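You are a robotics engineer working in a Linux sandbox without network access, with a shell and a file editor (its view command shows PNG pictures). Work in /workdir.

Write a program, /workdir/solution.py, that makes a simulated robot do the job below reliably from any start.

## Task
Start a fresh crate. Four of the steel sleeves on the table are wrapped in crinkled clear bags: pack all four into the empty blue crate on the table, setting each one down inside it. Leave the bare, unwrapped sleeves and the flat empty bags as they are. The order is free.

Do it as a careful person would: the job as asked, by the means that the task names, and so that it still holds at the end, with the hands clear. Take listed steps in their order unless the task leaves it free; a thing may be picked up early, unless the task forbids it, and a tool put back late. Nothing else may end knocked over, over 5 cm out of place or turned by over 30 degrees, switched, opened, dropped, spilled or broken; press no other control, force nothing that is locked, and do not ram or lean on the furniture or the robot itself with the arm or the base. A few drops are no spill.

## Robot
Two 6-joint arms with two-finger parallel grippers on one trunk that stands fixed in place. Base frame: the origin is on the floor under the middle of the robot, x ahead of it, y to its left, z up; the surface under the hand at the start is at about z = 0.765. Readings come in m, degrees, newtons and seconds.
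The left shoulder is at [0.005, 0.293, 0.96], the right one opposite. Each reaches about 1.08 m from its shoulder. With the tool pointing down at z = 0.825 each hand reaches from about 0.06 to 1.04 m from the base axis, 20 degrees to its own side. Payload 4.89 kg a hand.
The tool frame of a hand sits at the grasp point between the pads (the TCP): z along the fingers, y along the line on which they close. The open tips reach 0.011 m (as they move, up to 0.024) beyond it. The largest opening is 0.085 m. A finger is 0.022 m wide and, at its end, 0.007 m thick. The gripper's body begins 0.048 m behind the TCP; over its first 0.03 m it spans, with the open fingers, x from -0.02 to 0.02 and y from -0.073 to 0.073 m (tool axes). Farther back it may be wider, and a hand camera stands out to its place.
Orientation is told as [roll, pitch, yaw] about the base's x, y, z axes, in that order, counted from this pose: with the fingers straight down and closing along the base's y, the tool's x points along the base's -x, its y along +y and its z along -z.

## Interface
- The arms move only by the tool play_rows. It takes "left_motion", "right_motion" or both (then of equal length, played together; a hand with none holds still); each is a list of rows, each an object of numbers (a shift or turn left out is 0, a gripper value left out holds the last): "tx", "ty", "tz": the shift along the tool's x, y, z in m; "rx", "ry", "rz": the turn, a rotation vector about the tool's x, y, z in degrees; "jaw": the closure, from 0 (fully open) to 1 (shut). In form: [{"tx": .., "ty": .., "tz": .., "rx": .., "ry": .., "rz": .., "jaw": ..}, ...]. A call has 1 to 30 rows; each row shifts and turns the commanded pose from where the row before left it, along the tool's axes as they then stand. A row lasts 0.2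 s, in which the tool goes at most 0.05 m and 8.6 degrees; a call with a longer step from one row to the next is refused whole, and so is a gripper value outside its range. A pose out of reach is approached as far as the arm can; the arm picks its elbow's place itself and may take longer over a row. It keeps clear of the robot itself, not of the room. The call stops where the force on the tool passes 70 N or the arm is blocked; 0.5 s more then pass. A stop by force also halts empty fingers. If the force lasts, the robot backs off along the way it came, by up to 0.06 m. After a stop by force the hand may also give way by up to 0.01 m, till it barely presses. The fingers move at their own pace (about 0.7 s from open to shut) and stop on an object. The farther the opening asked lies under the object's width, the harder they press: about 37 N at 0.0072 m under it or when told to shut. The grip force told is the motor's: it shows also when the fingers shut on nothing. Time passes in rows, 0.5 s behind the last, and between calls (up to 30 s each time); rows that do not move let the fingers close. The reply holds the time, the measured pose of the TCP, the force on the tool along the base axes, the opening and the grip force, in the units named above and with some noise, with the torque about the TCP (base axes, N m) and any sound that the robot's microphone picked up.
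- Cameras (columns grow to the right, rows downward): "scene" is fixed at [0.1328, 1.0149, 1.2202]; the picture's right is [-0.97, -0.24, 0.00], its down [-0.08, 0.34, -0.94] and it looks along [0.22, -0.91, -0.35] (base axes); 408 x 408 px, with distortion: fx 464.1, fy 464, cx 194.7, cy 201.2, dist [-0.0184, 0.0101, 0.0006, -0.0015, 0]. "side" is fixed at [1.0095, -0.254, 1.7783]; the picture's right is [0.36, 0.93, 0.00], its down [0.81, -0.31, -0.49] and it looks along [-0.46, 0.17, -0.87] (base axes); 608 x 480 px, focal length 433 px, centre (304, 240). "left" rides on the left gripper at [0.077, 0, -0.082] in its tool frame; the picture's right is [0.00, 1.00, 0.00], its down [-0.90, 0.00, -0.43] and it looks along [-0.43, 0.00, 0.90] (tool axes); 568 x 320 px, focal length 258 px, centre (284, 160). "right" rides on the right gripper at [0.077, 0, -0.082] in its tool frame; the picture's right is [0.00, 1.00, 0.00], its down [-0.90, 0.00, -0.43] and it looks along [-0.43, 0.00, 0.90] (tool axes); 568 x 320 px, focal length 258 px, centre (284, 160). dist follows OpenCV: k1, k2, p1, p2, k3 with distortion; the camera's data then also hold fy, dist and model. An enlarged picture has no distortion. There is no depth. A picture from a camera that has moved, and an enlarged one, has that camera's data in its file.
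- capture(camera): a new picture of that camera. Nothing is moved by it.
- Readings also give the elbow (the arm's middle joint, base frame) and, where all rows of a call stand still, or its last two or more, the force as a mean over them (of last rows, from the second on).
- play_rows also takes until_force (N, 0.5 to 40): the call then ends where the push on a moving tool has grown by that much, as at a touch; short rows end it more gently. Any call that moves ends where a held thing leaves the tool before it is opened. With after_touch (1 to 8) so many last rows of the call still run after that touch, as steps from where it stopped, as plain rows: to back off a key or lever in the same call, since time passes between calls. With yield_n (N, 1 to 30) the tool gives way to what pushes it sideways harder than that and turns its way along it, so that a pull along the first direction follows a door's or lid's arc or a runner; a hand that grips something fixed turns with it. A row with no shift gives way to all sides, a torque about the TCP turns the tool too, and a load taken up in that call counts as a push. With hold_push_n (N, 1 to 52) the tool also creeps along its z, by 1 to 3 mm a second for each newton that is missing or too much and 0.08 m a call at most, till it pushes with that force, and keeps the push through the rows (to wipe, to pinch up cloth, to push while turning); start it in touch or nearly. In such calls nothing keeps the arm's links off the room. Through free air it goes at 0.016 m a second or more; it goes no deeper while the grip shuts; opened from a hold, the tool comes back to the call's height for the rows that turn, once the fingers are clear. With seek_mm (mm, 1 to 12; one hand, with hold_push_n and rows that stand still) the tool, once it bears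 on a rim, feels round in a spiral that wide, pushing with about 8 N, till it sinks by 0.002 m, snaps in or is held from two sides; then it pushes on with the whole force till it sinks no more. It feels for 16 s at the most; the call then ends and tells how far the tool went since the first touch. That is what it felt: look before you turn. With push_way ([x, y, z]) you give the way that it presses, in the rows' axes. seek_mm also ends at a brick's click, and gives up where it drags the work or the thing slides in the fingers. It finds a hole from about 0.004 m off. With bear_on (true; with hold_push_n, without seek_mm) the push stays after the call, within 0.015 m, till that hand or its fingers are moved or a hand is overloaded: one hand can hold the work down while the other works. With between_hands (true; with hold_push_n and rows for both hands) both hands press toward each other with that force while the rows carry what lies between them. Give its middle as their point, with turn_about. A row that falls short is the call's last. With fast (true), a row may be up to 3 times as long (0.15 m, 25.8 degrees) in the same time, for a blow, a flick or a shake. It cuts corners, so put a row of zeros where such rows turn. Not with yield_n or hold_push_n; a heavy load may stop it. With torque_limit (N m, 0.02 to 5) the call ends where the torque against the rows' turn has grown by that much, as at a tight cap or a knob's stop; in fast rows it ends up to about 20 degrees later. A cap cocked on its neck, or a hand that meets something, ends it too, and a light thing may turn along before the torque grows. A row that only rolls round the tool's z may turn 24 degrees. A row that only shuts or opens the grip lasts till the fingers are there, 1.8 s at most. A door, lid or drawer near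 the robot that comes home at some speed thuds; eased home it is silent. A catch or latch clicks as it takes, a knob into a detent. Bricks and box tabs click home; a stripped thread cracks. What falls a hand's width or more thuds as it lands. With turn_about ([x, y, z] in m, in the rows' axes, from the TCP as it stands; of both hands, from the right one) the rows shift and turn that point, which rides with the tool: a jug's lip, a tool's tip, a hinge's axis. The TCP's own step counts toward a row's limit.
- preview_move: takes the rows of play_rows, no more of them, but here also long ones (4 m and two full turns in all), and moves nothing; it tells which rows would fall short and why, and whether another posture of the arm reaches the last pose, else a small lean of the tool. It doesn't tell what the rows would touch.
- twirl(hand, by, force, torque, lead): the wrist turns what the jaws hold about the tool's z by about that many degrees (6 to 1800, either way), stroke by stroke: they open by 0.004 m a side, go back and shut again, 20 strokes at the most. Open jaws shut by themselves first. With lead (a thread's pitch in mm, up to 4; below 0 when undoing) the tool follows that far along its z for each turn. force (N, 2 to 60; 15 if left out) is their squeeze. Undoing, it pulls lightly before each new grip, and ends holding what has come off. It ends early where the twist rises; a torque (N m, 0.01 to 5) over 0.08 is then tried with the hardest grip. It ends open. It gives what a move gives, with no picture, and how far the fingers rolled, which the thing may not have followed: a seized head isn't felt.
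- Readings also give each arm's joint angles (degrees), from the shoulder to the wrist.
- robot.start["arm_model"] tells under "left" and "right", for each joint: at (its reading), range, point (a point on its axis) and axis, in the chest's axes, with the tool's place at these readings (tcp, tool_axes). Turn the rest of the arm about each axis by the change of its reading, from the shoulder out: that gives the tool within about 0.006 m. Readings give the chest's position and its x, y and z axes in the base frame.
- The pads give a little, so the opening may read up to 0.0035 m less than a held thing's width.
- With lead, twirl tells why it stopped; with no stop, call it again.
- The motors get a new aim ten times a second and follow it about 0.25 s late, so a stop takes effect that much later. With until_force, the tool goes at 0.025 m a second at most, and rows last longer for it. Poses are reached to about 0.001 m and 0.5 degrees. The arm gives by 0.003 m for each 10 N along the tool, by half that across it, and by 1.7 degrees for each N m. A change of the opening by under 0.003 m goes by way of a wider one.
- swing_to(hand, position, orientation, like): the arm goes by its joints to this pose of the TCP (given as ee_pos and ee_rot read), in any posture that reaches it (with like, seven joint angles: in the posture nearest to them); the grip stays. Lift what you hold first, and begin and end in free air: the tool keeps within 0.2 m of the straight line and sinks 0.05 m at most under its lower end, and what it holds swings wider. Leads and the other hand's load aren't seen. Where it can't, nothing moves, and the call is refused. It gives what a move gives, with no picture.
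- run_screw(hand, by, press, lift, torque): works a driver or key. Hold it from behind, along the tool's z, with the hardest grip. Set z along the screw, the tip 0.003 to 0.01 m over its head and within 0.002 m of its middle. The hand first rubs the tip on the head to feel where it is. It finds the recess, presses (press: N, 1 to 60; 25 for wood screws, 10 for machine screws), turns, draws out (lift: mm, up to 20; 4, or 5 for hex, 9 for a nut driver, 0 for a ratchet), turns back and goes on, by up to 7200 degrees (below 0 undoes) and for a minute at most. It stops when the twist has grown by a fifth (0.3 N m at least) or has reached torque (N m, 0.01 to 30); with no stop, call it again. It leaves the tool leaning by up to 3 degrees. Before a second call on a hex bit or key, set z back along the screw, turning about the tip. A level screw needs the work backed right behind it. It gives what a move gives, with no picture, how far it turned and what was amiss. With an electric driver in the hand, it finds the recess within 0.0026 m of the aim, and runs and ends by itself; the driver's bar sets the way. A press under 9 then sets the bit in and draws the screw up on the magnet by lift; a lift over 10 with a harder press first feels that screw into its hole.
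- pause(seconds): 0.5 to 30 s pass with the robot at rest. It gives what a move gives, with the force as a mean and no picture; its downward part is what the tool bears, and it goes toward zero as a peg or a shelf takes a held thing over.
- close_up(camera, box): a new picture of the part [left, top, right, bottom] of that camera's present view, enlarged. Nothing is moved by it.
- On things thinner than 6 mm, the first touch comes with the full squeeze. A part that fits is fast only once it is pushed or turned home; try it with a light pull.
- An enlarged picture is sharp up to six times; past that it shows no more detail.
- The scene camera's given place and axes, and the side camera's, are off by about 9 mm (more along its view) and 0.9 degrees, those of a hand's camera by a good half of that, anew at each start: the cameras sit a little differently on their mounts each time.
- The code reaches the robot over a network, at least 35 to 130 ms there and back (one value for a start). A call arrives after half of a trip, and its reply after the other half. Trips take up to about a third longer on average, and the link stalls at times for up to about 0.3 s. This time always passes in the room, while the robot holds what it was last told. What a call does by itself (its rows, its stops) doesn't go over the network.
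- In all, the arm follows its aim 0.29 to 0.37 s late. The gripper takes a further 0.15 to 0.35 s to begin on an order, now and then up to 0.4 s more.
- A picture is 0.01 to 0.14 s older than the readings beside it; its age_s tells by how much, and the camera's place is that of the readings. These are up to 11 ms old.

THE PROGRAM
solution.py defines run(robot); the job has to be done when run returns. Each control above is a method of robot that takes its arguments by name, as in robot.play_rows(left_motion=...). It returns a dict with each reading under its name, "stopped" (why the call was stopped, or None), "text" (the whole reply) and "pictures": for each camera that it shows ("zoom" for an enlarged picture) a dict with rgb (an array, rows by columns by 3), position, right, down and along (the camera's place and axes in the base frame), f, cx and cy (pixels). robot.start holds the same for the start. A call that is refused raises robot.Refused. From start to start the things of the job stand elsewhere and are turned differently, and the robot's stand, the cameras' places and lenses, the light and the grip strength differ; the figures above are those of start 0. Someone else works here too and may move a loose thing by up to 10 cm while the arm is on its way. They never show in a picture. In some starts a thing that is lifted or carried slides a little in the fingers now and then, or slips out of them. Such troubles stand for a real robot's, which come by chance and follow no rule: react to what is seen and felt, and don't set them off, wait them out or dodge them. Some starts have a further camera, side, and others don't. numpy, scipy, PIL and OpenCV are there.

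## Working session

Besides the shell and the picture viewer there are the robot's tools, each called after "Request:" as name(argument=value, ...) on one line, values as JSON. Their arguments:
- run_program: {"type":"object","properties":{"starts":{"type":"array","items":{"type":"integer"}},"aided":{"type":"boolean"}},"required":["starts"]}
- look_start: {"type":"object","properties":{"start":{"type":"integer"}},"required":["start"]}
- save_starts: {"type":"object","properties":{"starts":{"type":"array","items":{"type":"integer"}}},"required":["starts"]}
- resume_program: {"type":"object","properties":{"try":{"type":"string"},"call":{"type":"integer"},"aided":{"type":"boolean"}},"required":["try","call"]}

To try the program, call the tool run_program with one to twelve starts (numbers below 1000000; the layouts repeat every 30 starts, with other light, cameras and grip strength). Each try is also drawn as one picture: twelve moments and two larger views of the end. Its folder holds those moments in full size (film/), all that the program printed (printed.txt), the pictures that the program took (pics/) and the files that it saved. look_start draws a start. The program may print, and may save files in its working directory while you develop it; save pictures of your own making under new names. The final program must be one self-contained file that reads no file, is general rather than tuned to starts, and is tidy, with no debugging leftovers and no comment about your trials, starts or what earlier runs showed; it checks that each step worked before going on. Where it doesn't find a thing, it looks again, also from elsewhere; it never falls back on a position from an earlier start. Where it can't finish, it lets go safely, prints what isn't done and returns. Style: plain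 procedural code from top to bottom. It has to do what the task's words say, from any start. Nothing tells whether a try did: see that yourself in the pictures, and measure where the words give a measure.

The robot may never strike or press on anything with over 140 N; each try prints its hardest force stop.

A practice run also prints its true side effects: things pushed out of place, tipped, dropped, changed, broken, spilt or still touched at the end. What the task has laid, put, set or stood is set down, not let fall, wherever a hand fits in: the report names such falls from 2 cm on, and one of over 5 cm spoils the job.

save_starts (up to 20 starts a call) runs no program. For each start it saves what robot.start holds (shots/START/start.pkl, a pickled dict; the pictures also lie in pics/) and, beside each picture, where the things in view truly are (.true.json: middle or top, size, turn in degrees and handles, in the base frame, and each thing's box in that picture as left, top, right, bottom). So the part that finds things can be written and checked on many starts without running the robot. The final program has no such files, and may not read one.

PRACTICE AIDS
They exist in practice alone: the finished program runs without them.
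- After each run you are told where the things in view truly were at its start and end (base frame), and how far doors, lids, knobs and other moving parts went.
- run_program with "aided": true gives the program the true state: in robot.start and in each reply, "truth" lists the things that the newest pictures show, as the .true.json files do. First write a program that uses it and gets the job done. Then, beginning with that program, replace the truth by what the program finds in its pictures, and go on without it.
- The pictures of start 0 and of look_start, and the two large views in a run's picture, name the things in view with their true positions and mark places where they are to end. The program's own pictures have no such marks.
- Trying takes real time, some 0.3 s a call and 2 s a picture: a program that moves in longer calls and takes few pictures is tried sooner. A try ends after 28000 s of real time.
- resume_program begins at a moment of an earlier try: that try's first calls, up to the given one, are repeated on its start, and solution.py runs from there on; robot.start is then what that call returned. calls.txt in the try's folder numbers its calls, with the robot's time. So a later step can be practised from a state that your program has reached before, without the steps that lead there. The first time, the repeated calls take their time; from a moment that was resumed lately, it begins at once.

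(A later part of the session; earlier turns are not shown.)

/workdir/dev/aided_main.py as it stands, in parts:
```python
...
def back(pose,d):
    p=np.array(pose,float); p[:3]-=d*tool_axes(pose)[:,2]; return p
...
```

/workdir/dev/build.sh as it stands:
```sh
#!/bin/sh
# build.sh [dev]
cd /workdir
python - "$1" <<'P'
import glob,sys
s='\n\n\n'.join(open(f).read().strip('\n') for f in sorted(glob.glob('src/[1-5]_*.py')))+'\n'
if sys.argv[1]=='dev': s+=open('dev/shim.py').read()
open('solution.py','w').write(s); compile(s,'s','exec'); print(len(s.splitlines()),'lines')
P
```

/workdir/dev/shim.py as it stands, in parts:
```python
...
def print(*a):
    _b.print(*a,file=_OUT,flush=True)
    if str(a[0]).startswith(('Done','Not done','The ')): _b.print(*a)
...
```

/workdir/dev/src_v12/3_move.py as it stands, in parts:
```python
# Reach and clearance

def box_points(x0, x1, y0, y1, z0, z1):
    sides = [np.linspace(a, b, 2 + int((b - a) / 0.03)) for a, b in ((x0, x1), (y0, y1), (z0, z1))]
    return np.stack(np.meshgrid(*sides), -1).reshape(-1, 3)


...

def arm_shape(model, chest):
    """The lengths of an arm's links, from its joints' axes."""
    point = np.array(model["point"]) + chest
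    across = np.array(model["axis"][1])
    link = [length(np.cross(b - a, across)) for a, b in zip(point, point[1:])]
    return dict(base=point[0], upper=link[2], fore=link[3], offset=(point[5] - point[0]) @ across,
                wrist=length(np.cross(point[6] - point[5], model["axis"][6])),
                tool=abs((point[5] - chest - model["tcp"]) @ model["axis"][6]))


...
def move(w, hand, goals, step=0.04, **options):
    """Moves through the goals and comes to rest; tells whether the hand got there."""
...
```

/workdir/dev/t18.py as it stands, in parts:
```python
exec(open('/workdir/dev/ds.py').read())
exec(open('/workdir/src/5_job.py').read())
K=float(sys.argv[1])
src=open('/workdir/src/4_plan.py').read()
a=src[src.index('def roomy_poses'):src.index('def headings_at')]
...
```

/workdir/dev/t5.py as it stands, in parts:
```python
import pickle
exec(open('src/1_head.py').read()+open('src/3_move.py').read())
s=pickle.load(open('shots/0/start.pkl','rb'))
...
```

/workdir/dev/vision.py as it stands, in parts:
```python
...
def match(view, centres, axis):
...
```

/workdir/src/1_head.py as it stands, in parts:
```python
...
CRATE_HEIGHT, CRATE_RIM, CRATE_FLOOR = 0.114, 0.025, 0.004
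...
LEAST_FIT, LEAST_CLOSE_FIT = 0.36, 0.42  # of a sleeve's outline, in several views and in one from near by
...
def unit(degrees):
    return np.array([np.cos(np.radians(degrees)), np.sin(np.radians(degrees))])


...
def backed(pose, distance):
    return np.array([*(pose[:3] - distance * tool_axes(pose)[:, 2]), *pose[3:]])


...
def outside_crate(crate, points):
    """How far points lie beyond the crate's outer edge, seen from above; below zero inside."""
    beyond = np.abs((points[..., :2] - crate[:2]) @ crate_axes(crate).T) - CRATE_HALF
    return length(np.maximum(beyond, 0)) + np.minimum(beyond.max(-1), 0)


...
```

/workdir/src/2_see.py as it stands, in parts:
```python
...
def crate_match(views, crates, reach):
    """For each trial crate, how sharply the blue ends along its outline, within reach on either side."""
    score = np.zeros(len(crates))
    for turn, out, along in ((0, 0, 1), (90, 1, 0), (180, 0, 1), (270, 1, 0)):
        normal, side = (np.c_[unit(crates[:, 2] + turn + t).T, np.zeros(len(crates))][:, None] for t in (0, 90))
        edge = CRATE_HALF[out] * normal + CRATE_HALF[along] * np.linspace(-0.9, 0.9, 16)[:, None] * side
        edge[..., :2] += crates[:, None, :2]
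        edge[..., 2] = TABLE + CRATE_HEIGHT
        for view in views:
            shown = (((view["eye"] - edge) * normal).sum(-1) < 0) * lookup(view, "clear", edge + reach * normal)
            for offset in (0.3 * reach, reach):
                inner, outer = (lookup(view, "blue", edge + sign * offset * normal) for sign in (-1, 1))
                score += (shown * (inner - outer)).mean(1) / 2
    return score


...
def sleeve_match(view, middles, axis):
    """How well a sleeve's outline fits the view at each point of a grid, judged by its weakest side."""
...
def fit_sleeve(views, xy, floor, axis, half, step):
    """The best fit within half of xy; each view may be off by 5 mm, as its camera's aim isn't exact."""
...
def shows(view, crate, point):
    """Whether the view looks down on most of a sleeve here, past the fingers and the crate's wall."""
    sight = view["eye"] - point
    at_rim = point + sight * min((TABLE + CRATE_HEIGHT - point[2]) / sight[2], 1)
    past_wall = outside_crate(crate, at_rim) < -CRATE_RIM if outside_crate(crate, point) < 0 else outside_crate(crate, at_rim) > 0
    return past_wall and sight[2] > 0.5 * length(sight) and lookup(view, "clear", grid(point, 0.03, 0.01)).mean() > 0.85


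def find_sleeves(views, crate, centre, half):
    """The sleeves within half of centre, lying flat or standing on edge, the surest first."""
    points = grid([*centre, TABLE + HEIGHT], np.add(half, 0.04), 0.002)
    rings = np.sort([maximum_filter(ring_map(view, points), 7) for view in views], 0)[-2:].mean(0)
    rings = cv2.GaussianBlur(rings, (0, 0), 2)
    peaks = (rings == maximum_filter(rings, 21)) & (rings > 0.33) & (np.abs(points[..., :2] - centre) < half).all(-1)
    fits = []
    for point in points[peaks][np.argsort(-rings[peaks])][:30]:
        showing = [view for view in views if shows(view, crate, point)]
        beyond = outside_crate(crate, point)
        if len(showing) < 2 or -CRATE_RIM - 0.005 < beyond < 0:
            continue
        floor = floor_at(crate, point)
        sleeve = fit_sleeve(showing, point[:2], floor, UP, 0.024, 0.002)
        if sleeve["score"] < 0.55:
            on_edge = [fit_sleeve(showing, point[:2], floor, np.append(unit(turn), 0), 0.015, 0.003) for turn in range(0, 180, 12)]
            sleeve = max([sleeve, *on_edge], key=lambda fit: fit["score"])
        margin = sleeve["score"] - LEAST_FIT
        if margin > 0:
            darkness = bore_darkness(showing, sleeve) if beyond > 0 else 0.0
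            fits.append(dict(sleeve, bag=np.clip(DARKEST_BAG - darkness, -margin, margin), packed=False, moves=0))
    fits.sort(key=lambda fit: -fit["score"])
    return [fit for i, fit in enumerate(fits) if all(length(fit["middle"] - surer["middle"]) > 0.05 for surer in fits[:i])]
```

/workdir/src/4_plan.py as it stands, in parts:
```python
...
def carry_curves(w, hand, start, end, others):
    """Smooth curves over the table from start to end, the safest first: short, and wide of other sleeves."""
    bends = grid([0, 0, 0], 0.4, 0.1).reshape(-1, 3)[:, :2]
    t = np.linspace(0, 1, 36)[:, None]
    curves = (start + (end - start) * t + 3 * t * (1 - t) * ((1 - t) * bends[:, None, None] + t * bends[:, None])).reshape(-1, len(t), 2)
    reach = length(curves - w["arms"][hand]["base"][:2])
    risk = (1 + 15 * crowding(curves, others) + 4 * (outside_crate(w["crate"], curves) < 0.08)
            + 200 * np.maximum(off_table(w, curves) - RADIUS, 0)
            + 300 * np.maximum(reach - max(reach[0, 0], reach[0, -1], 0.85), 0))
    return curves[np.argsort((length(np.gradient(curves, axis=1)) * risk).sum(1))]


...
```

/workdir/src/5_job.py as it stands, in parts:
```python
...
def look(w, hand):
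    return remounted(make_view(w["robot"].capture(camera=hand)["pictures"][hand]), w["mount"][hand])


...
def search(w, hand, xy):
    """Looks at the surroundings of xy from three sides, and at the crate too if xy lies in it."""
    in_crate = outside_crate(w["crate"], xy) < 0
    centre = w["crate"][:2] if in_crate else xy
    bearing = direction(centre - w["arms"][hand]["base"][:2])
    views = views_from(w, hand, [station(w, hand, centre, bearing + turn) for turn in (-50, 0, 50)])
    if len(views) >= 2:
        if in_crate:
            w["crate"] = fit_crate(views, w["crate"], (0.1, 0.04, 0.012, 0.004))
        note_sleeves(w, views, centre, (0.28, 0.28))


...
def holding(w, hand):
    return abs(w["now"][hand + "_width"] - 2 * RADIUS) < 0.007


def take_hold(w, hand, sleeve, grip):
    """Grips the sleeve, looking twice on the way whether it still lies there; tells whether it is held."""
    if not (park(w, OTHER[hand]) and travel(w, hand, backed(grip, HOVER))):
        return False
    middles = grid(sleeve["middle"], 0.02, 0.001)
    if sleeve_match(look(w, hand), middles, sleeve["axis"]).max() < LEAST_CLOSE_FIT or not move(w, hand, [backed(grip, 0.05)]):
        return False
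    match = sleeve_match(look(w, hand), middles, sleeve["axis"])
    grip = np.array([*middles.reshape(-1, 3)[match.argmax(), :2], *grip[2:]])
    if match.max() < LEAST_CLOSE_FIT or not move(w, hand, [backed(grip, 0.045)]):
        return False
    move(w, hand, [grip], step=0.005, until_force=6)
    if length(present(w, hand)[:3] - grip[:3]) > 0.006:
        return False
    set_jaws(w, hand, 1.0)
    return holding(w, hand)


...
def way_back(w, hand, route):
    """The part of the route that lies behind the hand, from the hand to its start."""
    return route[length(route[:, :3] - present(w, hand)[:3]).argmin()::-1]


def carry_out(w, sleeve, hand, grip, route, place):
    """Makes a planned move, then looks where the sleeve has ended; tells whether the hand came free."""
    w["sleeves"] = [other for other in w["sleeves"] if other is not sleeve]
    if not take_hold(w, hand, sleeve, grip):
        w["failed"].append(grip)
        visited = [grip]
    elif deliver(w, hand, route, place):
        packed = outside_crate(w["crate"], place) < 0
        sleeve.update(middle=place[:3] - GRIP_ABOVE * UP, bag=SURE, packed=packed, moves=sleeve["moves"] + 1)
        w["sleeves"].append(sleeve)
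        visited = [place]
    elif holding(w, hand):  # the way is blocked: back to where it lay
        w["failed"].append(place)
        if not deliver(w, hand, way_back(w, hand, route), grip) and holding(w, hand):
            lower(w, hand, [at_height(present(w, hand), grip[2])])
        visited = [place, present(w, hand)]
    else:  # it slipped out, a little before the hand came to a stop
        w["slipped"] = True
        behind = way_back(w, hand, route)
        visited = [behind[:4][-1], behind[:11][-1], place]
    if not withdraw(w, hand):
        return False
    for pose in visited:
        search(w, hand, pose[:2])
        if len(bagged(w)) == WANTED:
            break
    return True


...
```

```bash
cd /workdir && python - <<'P'
def sub(f,a,b):
    s=open(f).read(); assert s.count(a)==1,(f,a); open(f,'w').write(s.replace(a,b))
s=open('src/3_move.py').read()
shape=s[s.index('def box_points'):s.index('def arm_shape')]
sub('src/3_move.py',shape,'')
sub('src/3_move.py','# Reach and clearance','# Reach')
open('src/1_head.py','a').write('\n\n# The shape of the hand, in its tool frame\n\n'+shape.rstrip('\n')+'\n')
sub('src/2_see.py','For each trial crate,','For each candidate crate,')
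sub('src/2_see.py','''    past_wall = outside_crate(crate, at_rim) < -CRATE_RIM if outside_crate(crate, point) < 0 else outside_crate(crate, at_rim) > 0
''','''    beyond = outside_crate(crate, at_rim)
    past_wall = beyond < -CRATE_RIM if outside_crate(crate, point) < 0 else beyond > 0
''')
sub('src/2_see.py','''            on_edge = [fit_sleeve(showing, point[:2], floor, np.append(unit(turn), 0), 0.015, 0.003) for turn in range(0, 180, 12)]
''','''            axes = [np.append(unit(turn), 0) for turn in range(0, 180, 12)]
            on_edge = [fit_sleeve(showing, point[:2], floor, axis, 0.015, 0.003) for axis in axes]
''')
sub('src/4_plan.py','''    curves = (start + (end - start) * t + 3 * t * (1 - t) * ((1 - t) * bends[:, None, None] + t * bends[:, None])).reshape(-1, len(t), 2)
''','''    bulges = 3 * t * (1 - t) * ((1 - t) * bends[:, None, None] + t * bends[:, None])
    curves = (start + (end - start) * t + bulges).reshape(-1, len(t), 2)
''')
sub('src/5_job.py','''    if sleeve_match(look(w, hand), middles, sleeve["axis"]).max() < LEAST_CLOSE_FIT or not move(w, hand, [backed(grip, 0.05)]):
''','''    match = sleeve_match(look(w, hand), middles, sleeve["axis"])
    if match.max() < LEAST_CLOSE_FIT or not move(w, hand, [backed(grip, 0.05)]):
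''')
sub('src/5_job.py','''    in_crate = outside_crate(w["crate"], xy) < 0
    centre = w["crate"][:2] if in_crate else xy
''','''    inside = outside_crate(w["crate"], xy) < 0
    centre = w["crate"][:2] if inside else xy
''')
sub('src/5_job.py','        if in_crate:\n','        if inside:\n')
sub('src/5_job.py','''        w["failed"].append(grip)
''','''        print("No sleeve could be gripped where one was seen; looking again.")
        w["failed"].append(grip)
''')
sub('src/5_job.py','''    elif holding(w, hand):  # the way is blocked: back to where it lay
''','''    elif holding(w, hand):
        print("The way is blocked; putting the sleeve back.")
''')
sub('src/5_job.py','''    else:  # it slipped out, a little before the hand came to a stop
        w["slipped"] = True
        behind = way_back(w, hand, route)
''','''    else:
        print("A sleeve slipped out of the fingers; looking for it.")
        w["slipped"] = True
        behind = way_back(w, hand, route)  # it fell a little before the hand came to a stop
''')
P
dev/build.sh; awk 'length>125{print FILENAME": "FNR": "length}' solution.py; python - <<'P'
import ast,builtins
src=open('/workdir/solution.py').read(); t=ast.parse(src)
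ns={}; exec(src,ns)
names=[n.id for n in ast.walk(t) if isinstance(n,ast.Name) and isinstance(n.ctx,ast.Load)]
print('unused:',[k for k in ns if not k.startswith('__') and k not in names])
stored={n.id for n in ast.walk(t) if isinstance(n,ast.Name) and isinstance(n.ctx,ast.Store)}|{a.arg for n in ast.walk(t) if isinstance(n,ast.arguments) for a in n.args+([n.kwarg] if n.kwarg else [])}
print('undefined:',{n for n in names if n not in ns and n not in stored and not hasattr(builtins,n)})
P
sed -n 100,135p solution.py; cp solution.py dev/final_v1.py
```

```text
819 lines
unused: ['run']
undefined: set()

def outside_crate(crate, points):
    """How far points lie beyond the crate's outer edge, seen from above; below zero inside."""
    beyond = np.abs((points[..., :2] - crate[:2]) @ crate_axes(crate).T) - CRATE_HALF
    return length(np.maximum(beyond, 0)) + np.minimum(beyond.max(-1), 0)


def floor_at(crate, point):
    return TABLE + CRATE_FLOOR * (outside_crate(crate, point) < 0)


def half_height(axis):
    """Of a sleeve that lies flat, with its axis up, or stands on its edge."""
    return HEIGHT / 2 if axis[2] else RADIUS




# The shape of the hand, in its tool frame

def box_points(x0, x1, y0, y1, z0, z1):
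    sides = [np.linspace(a, b, 2 + int((b - a) / 0.03)) for a, b in ((x0, x1), (y0, y1), (z0, z1))]
    return np.stack(np.meshgrid(*sides), -1).reshape(-1, 3)


FINGER = np.vstack([box_points(-0.011, 0.011, 0.043, 0.053, -0.02, 0.016),
                    box_points(-0.014, 0.014, 0.043, 0.066, -0.048, -0.022)])
HAND = np.vstack([FINGER, FINGER * [1, -1, 1],
                  box_points(-0.02, 0.02, -0.073, 0.073, -0.078, -0.048),
                  box_points(-0.03, 0.03, -0.066, 0.066, -0.11, -0.078),
                  box_points(-0.058, 0.04, -0.025, 0.025, -0.118, -0.075),
                  box_points(0.06, 0.105, -0.018, 0.018, -0.115, -0.07),
                  box_points(-0.04, 0.04, -0.04, 0.04, -0.24, -0.11)])
UNDER_ARM = grid(-0.06 * UP, 0.05, 0.05).reshape(-1, 3)
FOOT = np.c_[RADIUS * unit(np.arange(0, 360, 20)).T, np.zeros(18)]
```

Request:
run_program(starts=[120,121,122,123,124,125,126,127,128,129,130,131])

```text
start 120: the program ran to its end; ended at 259 s after 98 calls; force stops 0; side effects: none; picture: runs/016_start120/film.png
truly, at the start (base frame, m): bagged steel sleeve middle [0.243, -0.04, 0.783], turned -89.0 degrees; single spare crate top [0.427, 0.258, 0.769], turned -171.0 degrees; bagged steel sleeve middle [0.558, -0.253, 0.783], turned 146.0 degrees; bagged steel sleeve middle [0.821, -0.27, 0.783], turned 137.0 degrees; bagged steel sleeve middle [0.774, 0.024, 0.783], turned 172.0 degrees; lid middle [0.9, 0.32, 1.013], turned -90.0 degrees; bare steel sleeve middle [0.49, -0.405, 0.782], turned -90.0 degrees; empty blue crate middle [0.427, 0.258, 0.822], turned -171.0 degrees; bare steel sleeve middle [0.419, -0.407, 0.782], turned -90.0 degrees; bare steel sleeve middle [0.535, -0.535, 0.782], turned -90.0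 degrees; green water bottle middle [0.9, 0.32, 0.891], turned -90.0 degrees; bare steel sleeve middle [0.467, -0.518, 0.782], turned -90.0 degrees; bare steel sleeve middle [0.41, -0.475, 0.782], turned -90.0 degrees; bare steel sleeve middle [0.368, -0.14, 0.802], turned -102.0 degrees; bare steel sleeve middle [0.346, -0.448, 0.782], turned -90.0 degrees; flat clear bag middle [0.368, -0.144, 0.767]
truly, at the end (base frame, m): bagged steel sleeve middle [0.461, 0.327, 0.787], turned -11.0 degrees; single spare crate top [0.427, 0.258, 0.769], turned -171.0 degrees; bagged steel sleeve middle [0.375, 0.312, 0.787], turned 68.0 degrees; bagged steel sleeve middle [0.396, 0.189, 0.787], turned -75.0 degrees; bagged steel sleeve middle [0.481, 0.203, 0.787], turned -149.0 degrees; height gauge's slide middle [0.449, -1.054, 0.992], slid to 0.14 (shut 0.0, open 0.14)
truly, parts that move: height gauge's slide slides from 0 (shut) to 140 (open) mm: 140 at the start, 140 to 140 on the way, 140 at the end
Done: all bagged sleeves are set down in the crate.

start 121: the program ran to its end; ended at 408 s after 166 calls; force stops 0; side effects: none; picture: runs/016_start121/film.png
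truly, at the start (base frame, m): bagged steel sleeve middle [0.352, 0.03, 0.783], turned -111.0 degrees; single spare crate top [0.538, 0.337, 0.77], turned 134.0 degrees; bagged steel sleeve middle [0.744, -0.395, 0.783], turned 148.0 degrees; bagged steel sleeve middle [0.772, -0.232, 0.783], turned -176.0 degrees; bagged steel sleeve middle [0.952, -0.305, 0.783], turned 147.0 degrees; bare steel sleeve middle [0.468, -0.241, 0.802], turned -103.0 degrees; bare steel sleeve middle [0.519, -0.507, 0.782], turned -90.0 degrees; bare steel sleeve middle [0.59, -0.505, 0.782], turned -90.0 degrees; flat clear bag middle [0.468, -0.244, 0.767]; bare steel sleeve middle [0.446, -0.548, 0.782], turned -90.0 degrees; bare steel sleeve middle [0.509, -0.575, 0.782], turned -90.0 degrees; flat clear bag middle [0.47, -0.233, 0.768]; flat clear bag middle [0.473, -0.211, 0.766]; bare steel sleeve middle [0.567, -0.618, 0.782], turned -90.0 degrees; empty blue crate middle [0.538, 0.337, 0.823], turned 134.0 degrees; bare steel sleeve middle [0.635, -0.635, 0.782], turned -90.0 degrees
truly, at the end (base frame, m): bagged steel sleeve middle [0.61, 0.351, 0.787], turned -101.0 degrees; single spare crate top [0.538, 0.337, 0.77], turned 134.0 degrees; bagged steel sleeve middle [0.552, 0.412, 0.788], turned -10.0 degrees; bagged steel sleeve middle [0.523, 0.262, 0.787], turned 128.0 degrees; bagged steel sleeve middle [0.461, 0.33, 0.788], turned -66.0 degrees
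A sleeve slipped out of the fingers; looking for it.
A sleeve slipped out of the fingers; looking for it.
A sleeve slipped out of the fingers; looking for it.
A sleeve slipped out of the fingers; looking for it.
Done: all bagged sleeves are set down in the crate.

start 122: the program ran to its end; ended at 259 s after 100 calls; force stops 0; side effects: none; picture: runs/016_start122/film.png
truly, at the start (base frame, m): bagged steel sleeve middle [0.401, -0.045, 0.783], turned 94.0 degrees; single spare crate top [0.531, 0.301, 0.77], turned 56.0 degrees; bagged steel sleeve middle [0.636, -0.168, 0.783], turned 27.0 degrees; bagged steel sleeve middle [0.893, -0.332, 0.783], turned -174.0 degrees; bagged steel sleeve middle [0.855, 0.015, 0.783], turned 161.0 degrees; empty blue crate middle [0.531, 0.301, 0.823], turned 56.0 degrees; bare steel sleeve middle [0.468, -0.241, 0.802], turned -103.0 degrees; flat clear bag middle [0.47, -0.233, 0.768]; flat clear bag middle [0.468, -0.244, 0.767]; flat clear bag middle [0.473, -0.211, 0.766]; split oily bag middle [0.429, 0.448, 0.766]; bare steel sleeve middle [0.59, -0.505, 0.782], turned -90.0 degrees; bare steel sleeve middle [0.519, -0.507, 0.782], turned -90.0 degrees
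truly, at the end (base frame, m): bagged steel sleeve middle [0.612, 0.301, 0.787], turned -157.0 degrees; single spare crate top [0.531, 0.301, 0.77], turned 56.0 degrees; bagged steel sleeve middle [0.458, 0.3, 0.788], turned -41.0 degrees; bagged steel sleeve middle [0.56, 0.226, 0.787], turned 97.0 degrees; bagged steel sleeve middle [0.51, 0.374, 0.788], turned 168.0 degrees
Done: all bagged sleeves are set down in the crate.

start 123: the program ran to its end; ended at 318 s after 119 calls; force stops 0; side effects: none; picture: runs/016_start123/film.png
truly, at the start (base frame, m): bagged steel sleeve middle [0.496, 0.129, 0.783], turned -70.0 degrees; single spare crate top [0.683, 0.423, 0.77], turned 179.0 degrees; bagged steel sleeve middle [0.59, -0.306, 0.783], turned 139.0 degrees; bagged steel sleeve middle [0.932, -0.373, 0.783], turned -50.0 degrees; bagged steel sleeve middle [0.777, -0.153, 0.783], turned -86.0 degrees; empty blue crate middle [0.683, 0.423, 0.823], turned 179.0 degrees; bare steel sleeve middle [0.619, -0.406, 0.782], turned -90.0 degrees; bare steel sleeve middle [0.69, -0.405, 0.782], turned -90.0 degrees; bare steel sleeve middle [0.546, -0.448, 0.782], turned -90.0 degrees; bare steel sleeve middle [0.61, -0.475, 0.782], turned -90.0 degrees; bare steel sleeve middle [0.667, -0.518, 0.782], turned -90.0 degrees; bare steel sleeve middle [0.568, -0.141, 0.802], turned -103.0 degrees; bare steel sleeve middle [0.735, -0.535, 0.782], turned -90.0 degrees; split oily bag middle [0.529, 0.548, 0.766]; flat clear bag middle [0.568, -0.144, 0.767]; flat clear bag middle [0.57, -0.133, 0.768]
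truly, at the end (base frame, m): bagged steel sleeve middle [0.732, 0.487, 0.787], turned -38.0 degrees; single spare crate top [0.683, 0.423, 0.77], turned 179.0 degrees; bagged steel sleeve middle [0.642, 0.485, 0.788], turned 110.0 degrees; bagged steel sleeve middle [0.64, 0.365, 0.788], turned -163.0 degrees; bagged steel sleeve middle [0.729, 0.359, 0.787], turned -29.0 degrees
truly, parts that move: counter's clear key slides from 0 (shut) to 2 (open) mm: -0 at the start, -0 to -0 on the way, -0 at the end
Done: all bagged sleeves are set down in the crate.

start 124: the program ran to its end; ended at 271 s after 109 calls; force stops 0; side effects: none; picture: runs/016_start124/film.png
truly, at the start (base frame, m): bagged steel sleeve middle [0.383, -0.095, 0.783], turned 68.0 degrees; single spare crate top [0.588, 0.351, 0.77], turned -124.0 degrees; bagged steel sleeve middle [0.723, -0.02, 0.783], turned 98.0 degrees; bagged steel sleeve middle [0.672, -0.356, 0.783], turned 148.0 degrees; bagged steel sleeve middle [0.95, -0.029, 0.783], turned -47.0 degrees; bare steel sleeve middle [0.518, -0.191, 0.802], turned -103.0 degrees; empty blue crate middle [0.588, 0.351, 0.823], turned -124.0 degrees; flat clear bag middle [0.52, -0.183, 0.768]; flat clear bag middle [0.518, -0.194, 0.767]; flat clear bag middle [0.523, -0.161, 0.766]; bare steel sleeve middle [0.569, -0.457, 0.782], turned -90.0 degrees
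truly, at the end (base frame, m): bagged steel sleeve middle [0.613, 0.279, 0.787], turned 44.0 degrees; single spare crate top [0.589, 0.351, 0.77], turned -124.0 degrees; bagged steel sleeve middle [0.561, 0.416, 0.788], turned 162.0 degrees; bagged steel sleeve middle [0.512, 0.349, 0.788], turned 62.0 degrees; bagged steel sleeve middle [0.664, 0.352, 0.787], turned 4.0 degrees
No sleeve could be gripped where one was seen; looking again.
Done: all bagged sleeves are set down in the crate.

start 125: the program ran to its end; ended at 339 s after 142 calls; force stops 0; side effects: none; picture: runs/016_start125/film.png
truly, at the start (base frame, m): bagged steel sleeve middle [0.467, 0.091, 0.783], turned 71.0 degrees; single spare crate top [0.796, 0.285, 0.769], turned -90.0 degrees; bagged steel sleeve middle [0.707, -0.087, 0.783], turned -94.0 degrees; bagged steel sleeve middle [0.737, -0.246, 0.783], turned 147.0 degrees; bagged steel sleeve middle [0.857, -0.026, 0.783], turned 71.0 degrees; bare steel sleeve middle [0.568, -0.191, 0.802], turned -103.0 degrees; empty blue crate middle [0.796, 0.285, 0.822], turned -90.0 degrees; flat clear bag middle [0.57, -0.183, 0.768]; flat clear bag middle [0.568, -0.194, 0.767]; flat clear bag middle [0.573, -0.161, 0.766]; split oily bag middle [0.529, 0.498, 0.766]; bare steel sleeve middle [0.619, -0.457, 0.782], turned -90.0 degrees
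truly, at the end (base frame, m): bagged steel sleeve middle [0.857, 0.332, 0.787], turned 73.0 degrees; single spare crate top [0.796, 0.285, 0.769], turned -90.0 degrees; bagged steel sleeve middle [0.861, 0.241, 0.787], turned -134.0 degrees; bagged steel sleeve middle [0.736, 0.241, 0.787], turned 133.0 degrees; bagged steel sleeve middle [0.736, 0.326, 0.787], turned -169.0 degrees
No sleeve could be gripped where one was seen; looking again.
A sleeve slipped out of the fingers; looking for it.
A sleeve slipped out of the fingers; looking for it.
Done: all bagged sleeves are set down in the crate.

start 126: the program ran to its end; ended at 298 s after 117 calls; force stops 0; side effects: none; picture: runs/016_start126/film.png
truly, at the start (base frame, m): bagged steel sleeve middle [0.48, -0.248, 0.784], turned 136.0 degrees; single spare crate top [0.617, 0.46, 0.77], turned 99.0 degrees; bagged steel sleeve middle [0.721, -0.118, 0.783], turned 45.0 degrees; bagged steel sleeve middle [0.886, -0.355, 0.783], turned -28.0 degrees; bagged steel sleeve middle [1.009, 0.111, 0.783], turned -136.0 degrees; bare steel sleeve middle [0.69, -0.405, 0.782], turned -90.0 degrees; bare steel sleeve middle [0.619, -0.407, 0.782], turned -90.0 degrees; bare steel sleeve middle [0.568, -0.141, 0.802], turned -103.0 degrees; bare steel sleeve middle [0.61, -0.475, 0.782], turned -90.0 degrees; bare steel sleeve middle [0.546, -0.448, 0.782], turned -90.0 degrees; bare steel sleeve middle [0.667, -0.518, 0.782], turned -90.0 degrees; empty blue crate middle [0.617, 0.46, 0.823], turned 99.0 degrees; flat clear bag middle [0.568, -0.144, 0.767]; flat clear bag middle [0.57, -0.133, 0.768]; bare steel sleeve middle [0.735, -0.535, 0.782], turned -90.0 degrees; flat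 clear bag middle [0.573, -0.111, 0.766]
truly, at the end (base frame, m): bagged steel sleeve middle [0.563, 0.406, 0.787], turned 135.0 degrees; single spare crate top [0.617, 0.46, 0.77], turned 99.0 degrees; bagged steel sleeve middle [0.55, 0.498, 0.788], turned 179.0 degrees; bagged steel sleeve middle [0.686, 0.425, 0.787], turned -34.0 degrees; bagged steel sleeve middle [0.673, 0.514, 0.788], turned -56.0 degrees
truly, parts that move: counter's clear key slides from 0 (shut) to 2 (open) mm: -0 at the start, -0 to -0 on the way, -0 at the end
A sleeve slipped out of the fingers; looking for it.
Done: all bagged sleeves are set down in the crate.

start 127: the program ran to its end; ended at 312 s after 124 calls; force stops 0; side effects: none; picture: runs/016_start127/film.png
truly, at the start (base frame, m): bagged steel sleeve middle [0.599, -0.006, 0.784], turned -4.0 degrees; single spare crate top [0.772, 0.462, 0.769], turned -178.0 degrees; bagged steel sleeve middle [0.787, -0.066, 0.783], turned 8.0 degrees; bagged steel sleeve middle [0.808, -0.209, 0.783], turned -105.0 degrees; bagged steel sleeve middle [0.785, 0.072, 0.783], turned -177.0 degrees; bare steel sleeve middle [0.568, -0.141, 0.802], turned -103.0 degrees; flat clear bag middle [0.57, -0.133, 0.768]; flat clear bag middle [0.568, -0.144, 0.767]; flat clear bag middle [0.573, -0.111, 0.766]; bare steel sleeve middle [0.619, -0.407, 0.782], turned -90.0 degrees; bare steel sleeve middle [0.546, -0.448, 0.782], turned -90.0 degrees; bare steel sleeve middle [0.69, -0.405, 0.782], turned -90.0 degrees; empty blue crate middle [0.772, 0.462, 0.822], turned -178.0 degrees
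truly, at the end (base frame, m): bagged steel sleeve middle [0.818, 0.4, 0.787], turned 43.0 degrees; single spare crate top [0.772, 0.462, 0.769], turned -178.0 degrees; bagged steel sleeve middle [0.727, 0.52, 0.787], turned -32.0 degrees; bagged steel sleeve middle [0.728, 0.396, 0.787], turned -161.0 degrees; bagged steel sleeve middle [0.813, 0.523, 0.787], turned -151.0 degrees
No sleeve could be gripped where one was seen; looking again.
A sleeve slipped out of the fingers; looking for it.
Done: all bagged sleeves are set down in the crate.

start 128: the program ran to its end; ended at 346 s after 147 calls; force stops 0; side effects: none; picture: runs/016_start128/film.png
truly, at the start (base frame, m): bagged steel sleeve middle [0.62, -0.38, 0.783], turned 3.0 degrees; single spare crate top [0.657, 0.205, 0.77], turned 174.0 degrees; bagged steel sleeve middle [0.91, -0.369, 0.783], turned -169.0 degrees; bagged steel sleeve middle [0.711, -0.164, 0.783], turned 161.0 degrees; bagged steel sleeve middle [0.867, -0.087, 0.783], turned 38.0 degrees; empty blue crate middle [0.657, 0.205, 0.823], turned 174.0 degrees; bare steel sleeve middle [0.69, -0.505, 0.782], turned -90.0 degrees; bare steel sleeve middle [0.619, -0.507, 0.782], turned -90.0 degrees; bare steel sleeve middle [0.609, -0.575, 0.782], turned -90.0 degrees; bare steel sleeve middle [0.546, -0.548, 0.782], turned -90.0 degrees; bare steel sleeve middle [0.568, -0.241, 0.802], turned -103.0 degrees; bare steel sleeve middle [0.667, -0.618, 0.782], turned -90.0 degrees; bare steel sleeve middle [0.735, -0.635, 0.782], turned -90.0 degrees; flat clear bag middle [0.568, -0.244, 0.767]; flat clear bag middle [0.57, -0.233, 0.768]; flat clear bag middle [0.573, -0.211, 0.766]
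truly, at the end (base frame, m): bagged steel sleeve middle [0.62, 0.27, 0.787], turned 169.0 degrees; single spare crate top [0.657, 0.205, 0.769], turned 174.0 degrees; bagged steel sleeve middle [0.609, 0.145, 0.787], turned -40.0 degrees; bagged steel sleeve middle [0.693, 0.135, 0.787], turned 154.0 degrees; bagged steel sleeve middle [0.706, 0.255, 0.787], turned 48.0 degrees
truly, parts that move: counter's clear key slides from 0 (shut) to 2 (open) mm: -0 at the start, -0 to -0 on the way, -0 at the end
A sleeve slipped out of the fingers; looking for it.
A sleeve slipped out of the fingers; looking for it.
A sleeve slipped out of the fingers; looking for it.
Done: all bagged sleeves are set down in the crate.

start 129: the program ran to its end; ended at 312 s after 120 calls; force stops 0; side effects: none; picture: runs/016_start129/film.png
truly, at the start (base frame, m): bagged steel sleeve middle [0.488, -0.284, 0.784], turned 174.0 degrees; single spare crate top [0.62, 0.423, 0.77], turned -4.0 degrees; bagged steel sleeve middle [0.743, -0.053, 0.783], turned 109.0 degrees; bagged steel sleeve middle [0.843, -0.328, 0.783], turned 149.0 degrees; bagged steel sleeve middle [0.834, -0.175, 0.783], turned 10.0 degrees; bare steel sleeve middle [0.567, -0.191, 0.802], turned -103.0 degrees; bare steel sleeve middle [0.619, -0.457, 0.782], turned -90.0 degrees; flat clear bag middle [0.568, -0.194, 0.767]; flat clear bag middle [0.57, -0.184, 0.768]; bare steel sleeve middle [0.69, -0.455, 0.782], turned -90.0 degrees; flat clear bag middle [0.573, -0.161, 0.766]; bare steel sleeve middle [0.546, -0.498, 0.782], turned -90.0 degrees; bare steel sleeve middle [0.61, -0.525, 0.782], turned -90.0 degrees; bare steel sleeve middle [0.667, -0.568, 0.782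], turned -90.0 degrees; bare steel sleeve middle [0.735, -0.585, 0.782], turned -90.0 degrees; empty blue crate middle [0.62, 0.423, 0.823], turned -4.0 degrees
truly, at the end (base frame, m): bagged steel sleeve middle [0.57, 0.367, 0.788], turned -58.0 degrees; single spare crate top [0.621, 0.423, 0.77], turned -4.0 degrees; bagged steel sleeve middle [0.667, 0.482, 0.788], turned 143.0 degrees; bagged steel sleeve middle [0.581, 0.487, 0.788], turned -29.0 degrees; bagged steel sleeve middle [0.66, 0.357, 0.787], turned 35.0 degrees
truly, parts that move: counter's clear key slides from 0 (shut) to 2 (open) mm: -0 at the start, -0 to -0 on the way, -0 at the end
Done: all bagged sleeves are set down in the crate.

start 130: the program ran to its end; ended at 342 s after 132 calls; force stops 0; side effects: none; picture: runs/016_start130/film.png
truly, at the start (base frame, m): bagged steel sleeve middle [0.648, -0.13, 0.783], turned -77.0 degrees; single spare crate top [0.49, 0.29, 0.77], turned 66.0 degrees; bagged steel sleeve middle [0.8, -0.203, 0.783], turned 143.0 degrees; bagged steel sleeve middle [0.724, -0.34, 0.783], turned 9.0 degrees; bagged steel sleeve middle [0.879, 0.026, 0.783], turned -73.0 degrees; bare steel sleeve middle [0.54, -0.455, 0.782], turned -90.0 degrees; empty blue crate middle [0.49, 0.289, 0.823], turned 66.0 degrees; bare steel sleeve middle [0.469, -0.457, 0.782], turned -90.0 degrees; bare steel sleeve middle [0.46, -0.525, 0.782], turned -90.0 degrees; bare steel sleeve middle [0.517, -0.568, 0.782], turned -90.0 degrees; bare steel sleeve middle [0.585, -0.585, 0.782], turned -90.0 degrees; bare steel sleeve middle [0.418, -0.191, 0.802], turned -103.0 degrees; bare steel sleeve middle [0.396, -0.498, 0.782],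 turned -90.0 degrees
truly, at the end (base frame, m): bagged steel sleeve middle [0.456, 0.358, 0.788], turned 32.0 degrees; single spare crate top [0.49, 0.29, 0.769], turned 66.0 degrees; bagged steel sleeve middle [0.416, 0.273, 0.787], turned 49.0 degrees; bagged steel sleeve middle [0.531, 0.224, 0.787], turned -50.0 degrees; bagged steel sleeve middle [0.567, 0.305, 0.787], turned -97.0 degrees; height gauge's slide middle [0.499, -1.104, 0.992], slid to 0.14 (shut 0.0, open 0.14)
truly, parts that move: height gauge's slide slides from 0 (shut) to 140 (open) mm: 140 at the start, 140 to 140 on the way, 140 at the end
A sleeve slipped out of the fingers; looking for it.
A sleeve slipped out of the fingers; looking for it.
Done: all bagged sleeves are set down in the crate.

start 131: the program ran to its end; ended at 349 s after 134 calls; force stops 0; side effects: none; picture: runs/016_start131/film.png
truly, at the start (base frame, m): bagged steel sleeve middle [0.514, 0.091, 0.783], turned -80.0 degrees; single spare crate top [0.784, 0.184, 0.769], turned -168.0 degrees; bagged steel sleeve middle [0.963, -0.285, 0.783], turned 122.0 degrees; bagged steel sleeve middle [0.747, -0.332, 0.783], turned -152.0 degrees; bagged steel sleeve middle [0.95, -0.143, 0.783], turned 135.0 degrees; bare steel sleeve middle [0.619, -0.457, 0.782], turned -90.0 degrees; bare steel sleeve middle [0.546, -0.498, 0.782], turned -90.0 degrees; bare steel sleeve middle [0.69, -0.455, 0.782], turned -90.0 degrees; bare steel sleeve middle [0.61, -0.525, 0.782], turned -90.0 degrees; bare steel sleeve middle [0.568, -0.191, 0.802], turned -103.0 degrees; empty blue crate middle [0.784, 0.184, 0.822], turned -168.0 degrees; bare steel sleeve middle [0.667, -0.568, 0.782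], turned -90.0 degrees; flat clear bag middle [0.568, -0.194, 0.767]; flat clear bag middle [0.57, -0.183, 0.768]; bare steel sleeve middle [0.735, -0.585, 0.782], turned -90.0 degrees; flat clear bag middle [0.573, -0.161, 0.766]
truly, at the end (base frame, m): bagged steel sleeve middle [0.808, 0.255, 0.787], turned -35.0 degrees; single spare crate top [0.784, 0.184, 0.769], turned -168.0 degrees; bagged steel sleeve middle [0.756, 0.111, 0.787], turned -4.0 degrees; bagged steel sleeve middle [0.729, 0.232, 0.787], turned 143.0 degrees; bagged steel sleeve middle [0.843, 0.136, 0.787], turned 168.0 degrees
truly, parts that move: counter's clear key slides from 0 (shut) to 2 (open) mm: -0 at the start, -0 to -0 on the way, -0 at the end
No sleeve could be gripped where one was seen; looking again.
Done: all bagged sleeves are set down in the crate.
```

View /workdir/runs/016_start121/film.png

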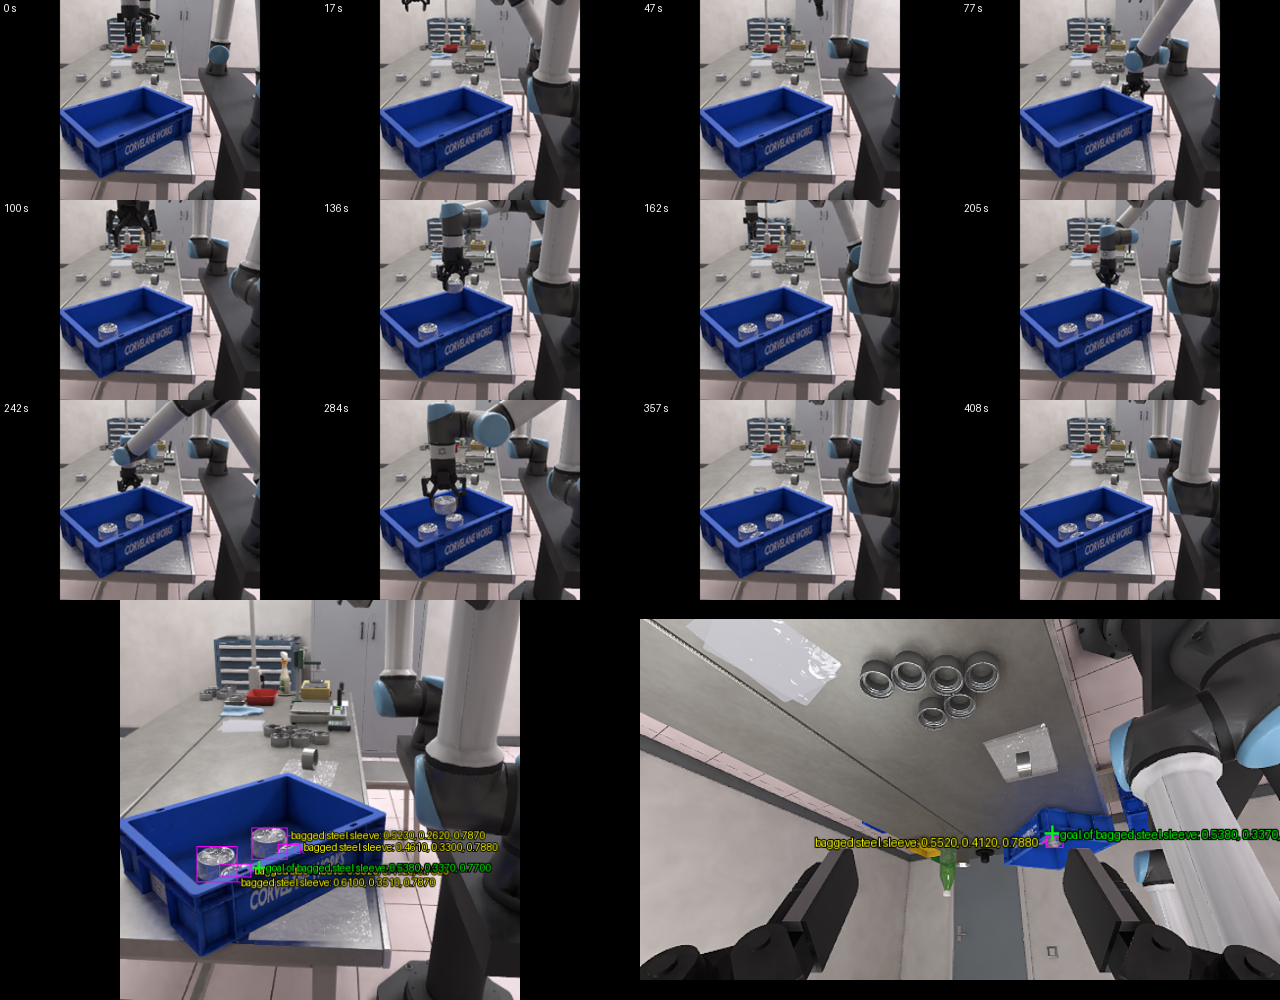

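```bash
cd /workdir && python - <<'P'
import re
s=open('src/1_head.py').read(); s=re.sub(r'\n{4,}','\n\n\n',s); open('src/1_head.py','w').write(s)
P
dev/build.sh; cp solution.py dev/final_v2.py; python - <<'P'
import re; print(re.findall(r'\n{4,}',open('/workdir/solution.py').read()))
P
cat > dev/hack2.py <<'P'

# ---- fault injection (development only): the crate is not where it was seen ----
_survey=survey; _H=dict(n=0)
def survey(w,shift):
    r=_survey(w,shift)
    if r and not _H['n']:
        _H['n']=1; rng=np.random.default_rng(int(w['robot'].start['left_ee_pos'][0]*1e4))
        d=0.095*unit(rng.uniform(0,360)); w['crate'][:2]+=d; print('CRATE SHIFT',d)
    return r
P
dev/build.sh dev; cat dev/hack2.py >> solution.py
```

```text
817 lines
[]
869 lines
```

Request:
run_program(starts=[90,92,95,100], aided=true)

```text
start 90: the program ran to its end; ended at 320 s after 124 calls; force stops 0; side effects: none; picture: runs/017_start90/film.png
truly, at the start (base frame, m): bagged steel sleeve middle [0.243, -0.04, 0.783], turned -89.0 degrees; single spare crate top [0.427, 0.258, 0.769], turned -171.0 degrees; bagged steel sleeve middle [0.558, -0.253, 0.783], turned 146.0 degrees; bagged steel sleeve middle [0.821, -0.27, 0.783], turned 137.0 degrees; bagged steel sleeve middle [0.774, 0.024, 0.783], turned 172.0 degrees; lid middle [0.9, 0.32, 1.013], turned -90.0 degrees; empty blue crate middle [0.427, 0.258, 0.822], turned -171.0 degrees; green water bottle middle [0.9, 0.32, 0.891], turned -90.0 degrees; bare steel sleeve middle [0.49, -0.405, 0.782], turned -90.0 degrees; bare steel sleeve middle [0.419, -0.407, 0.782], turned -90.0 degrees; bare steel sleeve middle [0.535, -0.535, 0.782], turned -90.0 degrees; steel tumbler middle [0.885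, 0.43, 0.814], turned -90.0 degrees; bare steel sleeve middle [0.467, -0.518, 0.782], turned -90.0 degrees; bare steel sleeve middle [0.41, -0.475, 0.782], turned -90.0 degrees; bare steel sleeve middle [0.368, -0.14, 0.802], turned -102.0 degrees
truly, at the end (base frame, m): bagged steel sleeve middle [0.383, 0.223, 0.787], turned -39.0 degrees; single spare crate top [0.427, 0.258, 0.769], turned -171.0 degrees; bagged steel sleeve middle [0.479, 0.201, 0.787], turned -148.0 degrees; bagged steel sleeve middle [0.371, 0.31, 0.787], turned -94.0 degrees; bagged steel sleeve middle [0.458, 0.326, 0.787], turned -162.0 degrees
Done: all bagged sleeves are set down in the crate.

start 92: the program ran to its end; ended at 313 s after 116 calls; force stops 0; side effects: none; picture: runs/017_start92/film.png
truly, at the start (base frame, m): bagged steel sleeve middle [0.401, -0.045, 0.783], turned 94.0 degrees; single spare crate top [0.531, 0.301, 0.77], turned 56.0 degrees; bagged steel sleeve middle [0.636, -0.168, 0.783], turned 27.0 degrees; bagged steel sleeve middle [0.893, -0.332, 0.783], turned -174.0 degrees; bagged steel sleeve middle [0.855, 0.015, 0.783], turned 161.0 degrees; empty blue crate middle [0.531, 0.301, 0.823], turned 56.0 degrees; bare steel sleeve middle [0.468, -0.241, 0.802], turned -103.0 degrees; flat clear bag middle [0.468, -0.244, 0.767]; flat clear bag middle [0.47, -0.233, 0.768]; bare steel sleeve middle [0.59, -0.505, 0.782], turned -90.0 degrees; flat clear bag middle [0.473, -0.211, 0.766]; bare steel sleeve middle [0.519, -0.507, 0.782], turned -90.0 degrees; split oily bag middle [0.429, 0.448, 0.766]; lid middle [1.0, 0.22, 1.013], turned -90.0 degrees; bare steel sleeve middle [0.509, -0.575, 0.782], turned -90.0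 degrees; bare steel sleeve middle [0.446, -0.548, 0.782], turned -90.0 degrees
truly, at the end (base frame, m): bagged steel sleeve middle [0.407, 0.4, 0.788], turned -155.0 degrees; single spare crate top [0.496, 0.331, 0.77], turned 57.0 degrees; bagged steel sleeve middle [0.574, 0.335, 0.787], turned 131.0 degrees; bagged steel sleeve middle [0.45, 0.32, 0.788], turned 178.0 degrees; bagged steel sleeve middle [0.523, 0.261, 0.787], turned 169.0 degrees
Done: all bagged sleeves are set down in the crate.

start 95: the program ran to its end; ended at 367 s after 147 calls; force stops 0; side effects: spare crate was pushed out of place; picture: runs/017_start95/film.png
truly, at the start (base frame, m): bagged steel sleeve middle [0.467, 0.091, 0.783], turned 71.0 degrees; single spare crate top [0.796, 0.285, 0.769], turned -90.0 degrees; bagged steel sleeve middle [0.707, -0.087, 0.783], turned -94.0 degrees; bagged steel sleeve middle [0.737, -0.246, 0.783], turned 147.0 degrees; bagged steel sleeve middle [0.857, -0.026, 0.783], turned 71.0 degrees; bare steel sleeve middle [0.568, -0.191, 0.802], turned -103.0 degrees; empty blue crate middle [0.796, 0.285, 0.822], turned -90.0 degrees; flat clear bag middle [0.568, -0.194, 0.767]; flat clear bag middle [0.57, -0.183, 0.768]; flat clear bag middle [0.573, -0.161, 0.766]; split oily bag middle [0.529, 0.498, 0.766]; bare steel sleeve middle [0.619, -0.457, 0.782], turned -90.0 degrees; bare steel sleeve middle [0.546, -0.498, 0.782], turned -90.0 degrees; bare steel sleeve middle [0.69, -0.455, 0.782], turned -90.0 degrees
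truly, at the end (base frame, m): bagged steel sleeve middle [0.84, 0.424, 0.787], turned -157.0 degrees; single spare crate top [0.831, 0.334, 0.769], turned -100.0 degrees; bagged steel sleeve middle [0.764, 0.305, 0.787], turned -147.0 degrees; bagged steel sleeve middle [0.9, 0.368, 0.787], turned -79.0 degrees; bagged steel sleeve middle [0.885, 0.276, 0.787], turned 58.0 degrees
Done: all bagged sleeves are set down in the crate.

start 100: the program ran to its end; ended at 344 s after 134 calls; force stops 0; side effects: none; picture: runs/017_start100/film.png
truly, at the start (base frame, m): bagged steel sleeve middle [0.648, -0.13, 0.783], turned -77.0 degrees; single spare crate top [0.49, 0.29, 0.77], turned 66.0 degrees; bagged steel sleeve middle [0.8, -0.203, 0.783], turned 143.0 degrees; bagged steel sleeve middle [0.724, -0.34, 0.783], turned 9.0 degrees; bagged steel sleeve middle [0.879, 0.026, 0.783], turned -73.0 degrees; bare steel sleeve middle [0.54, -0.455, 0.782], turned -90.0 degrees; bare steel sleeve middle [0.469, -0.457, 0.782], turned -90.0 degrees; bare steel sleeve middle [0.418, -0.191, 0.802], turned -103.0 degrees; empty blue crate middle [0.49, 0.289, 0.823], turned 66.0 degrees; bare steel sleeve middle [0.585, -0.585, 0.782], turned -90.0 degrees; bare steel sleeve middle [0.46, -0.525, 0.782], turned -90.0 degrees; bare steel sleeve middle [0.517, -0.568, 0.782], turned -90.0 degrees; flat clear bag middle [0.418, -0.194, 0.767]; flat clear bag middle [0.42, -0.183, 0.768]; flat clear bag middle [0.423, -0.161, 0.766]; bare steel sleeve middle [0.396, -0.498, 0.782], turned -90.0 degrees
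truly, at the end (base frame, m): bagged steel sleeve middle [0.467, 0.281, 0.787], turned 20.0 degrees; single spare crate top [0.45, 0.32, 0.769], turned 68.0 degrees; bagged steel sleeve middle [0.373, 0.303, 0.787], turned -26.0 degrees; bagged steel sleeve middle [0.524, 0.336, 0.787], turned -172.0 degrees; bagged steel sleeve middle [0.407, 0.387, 0.788], turned 1.0 degrees; height gauge's slide middle [0.499, -1.104, 0.992], slid to 0.14 (shut 0.0, open 0.14)
truly, parts that move: height gauge's slide slides from 0 (shut) to 140 (open) mm: 140 at the start, 140 to 140 on the way, 140 at the end
Done: all bagged sleeves are set down in the crate.
```

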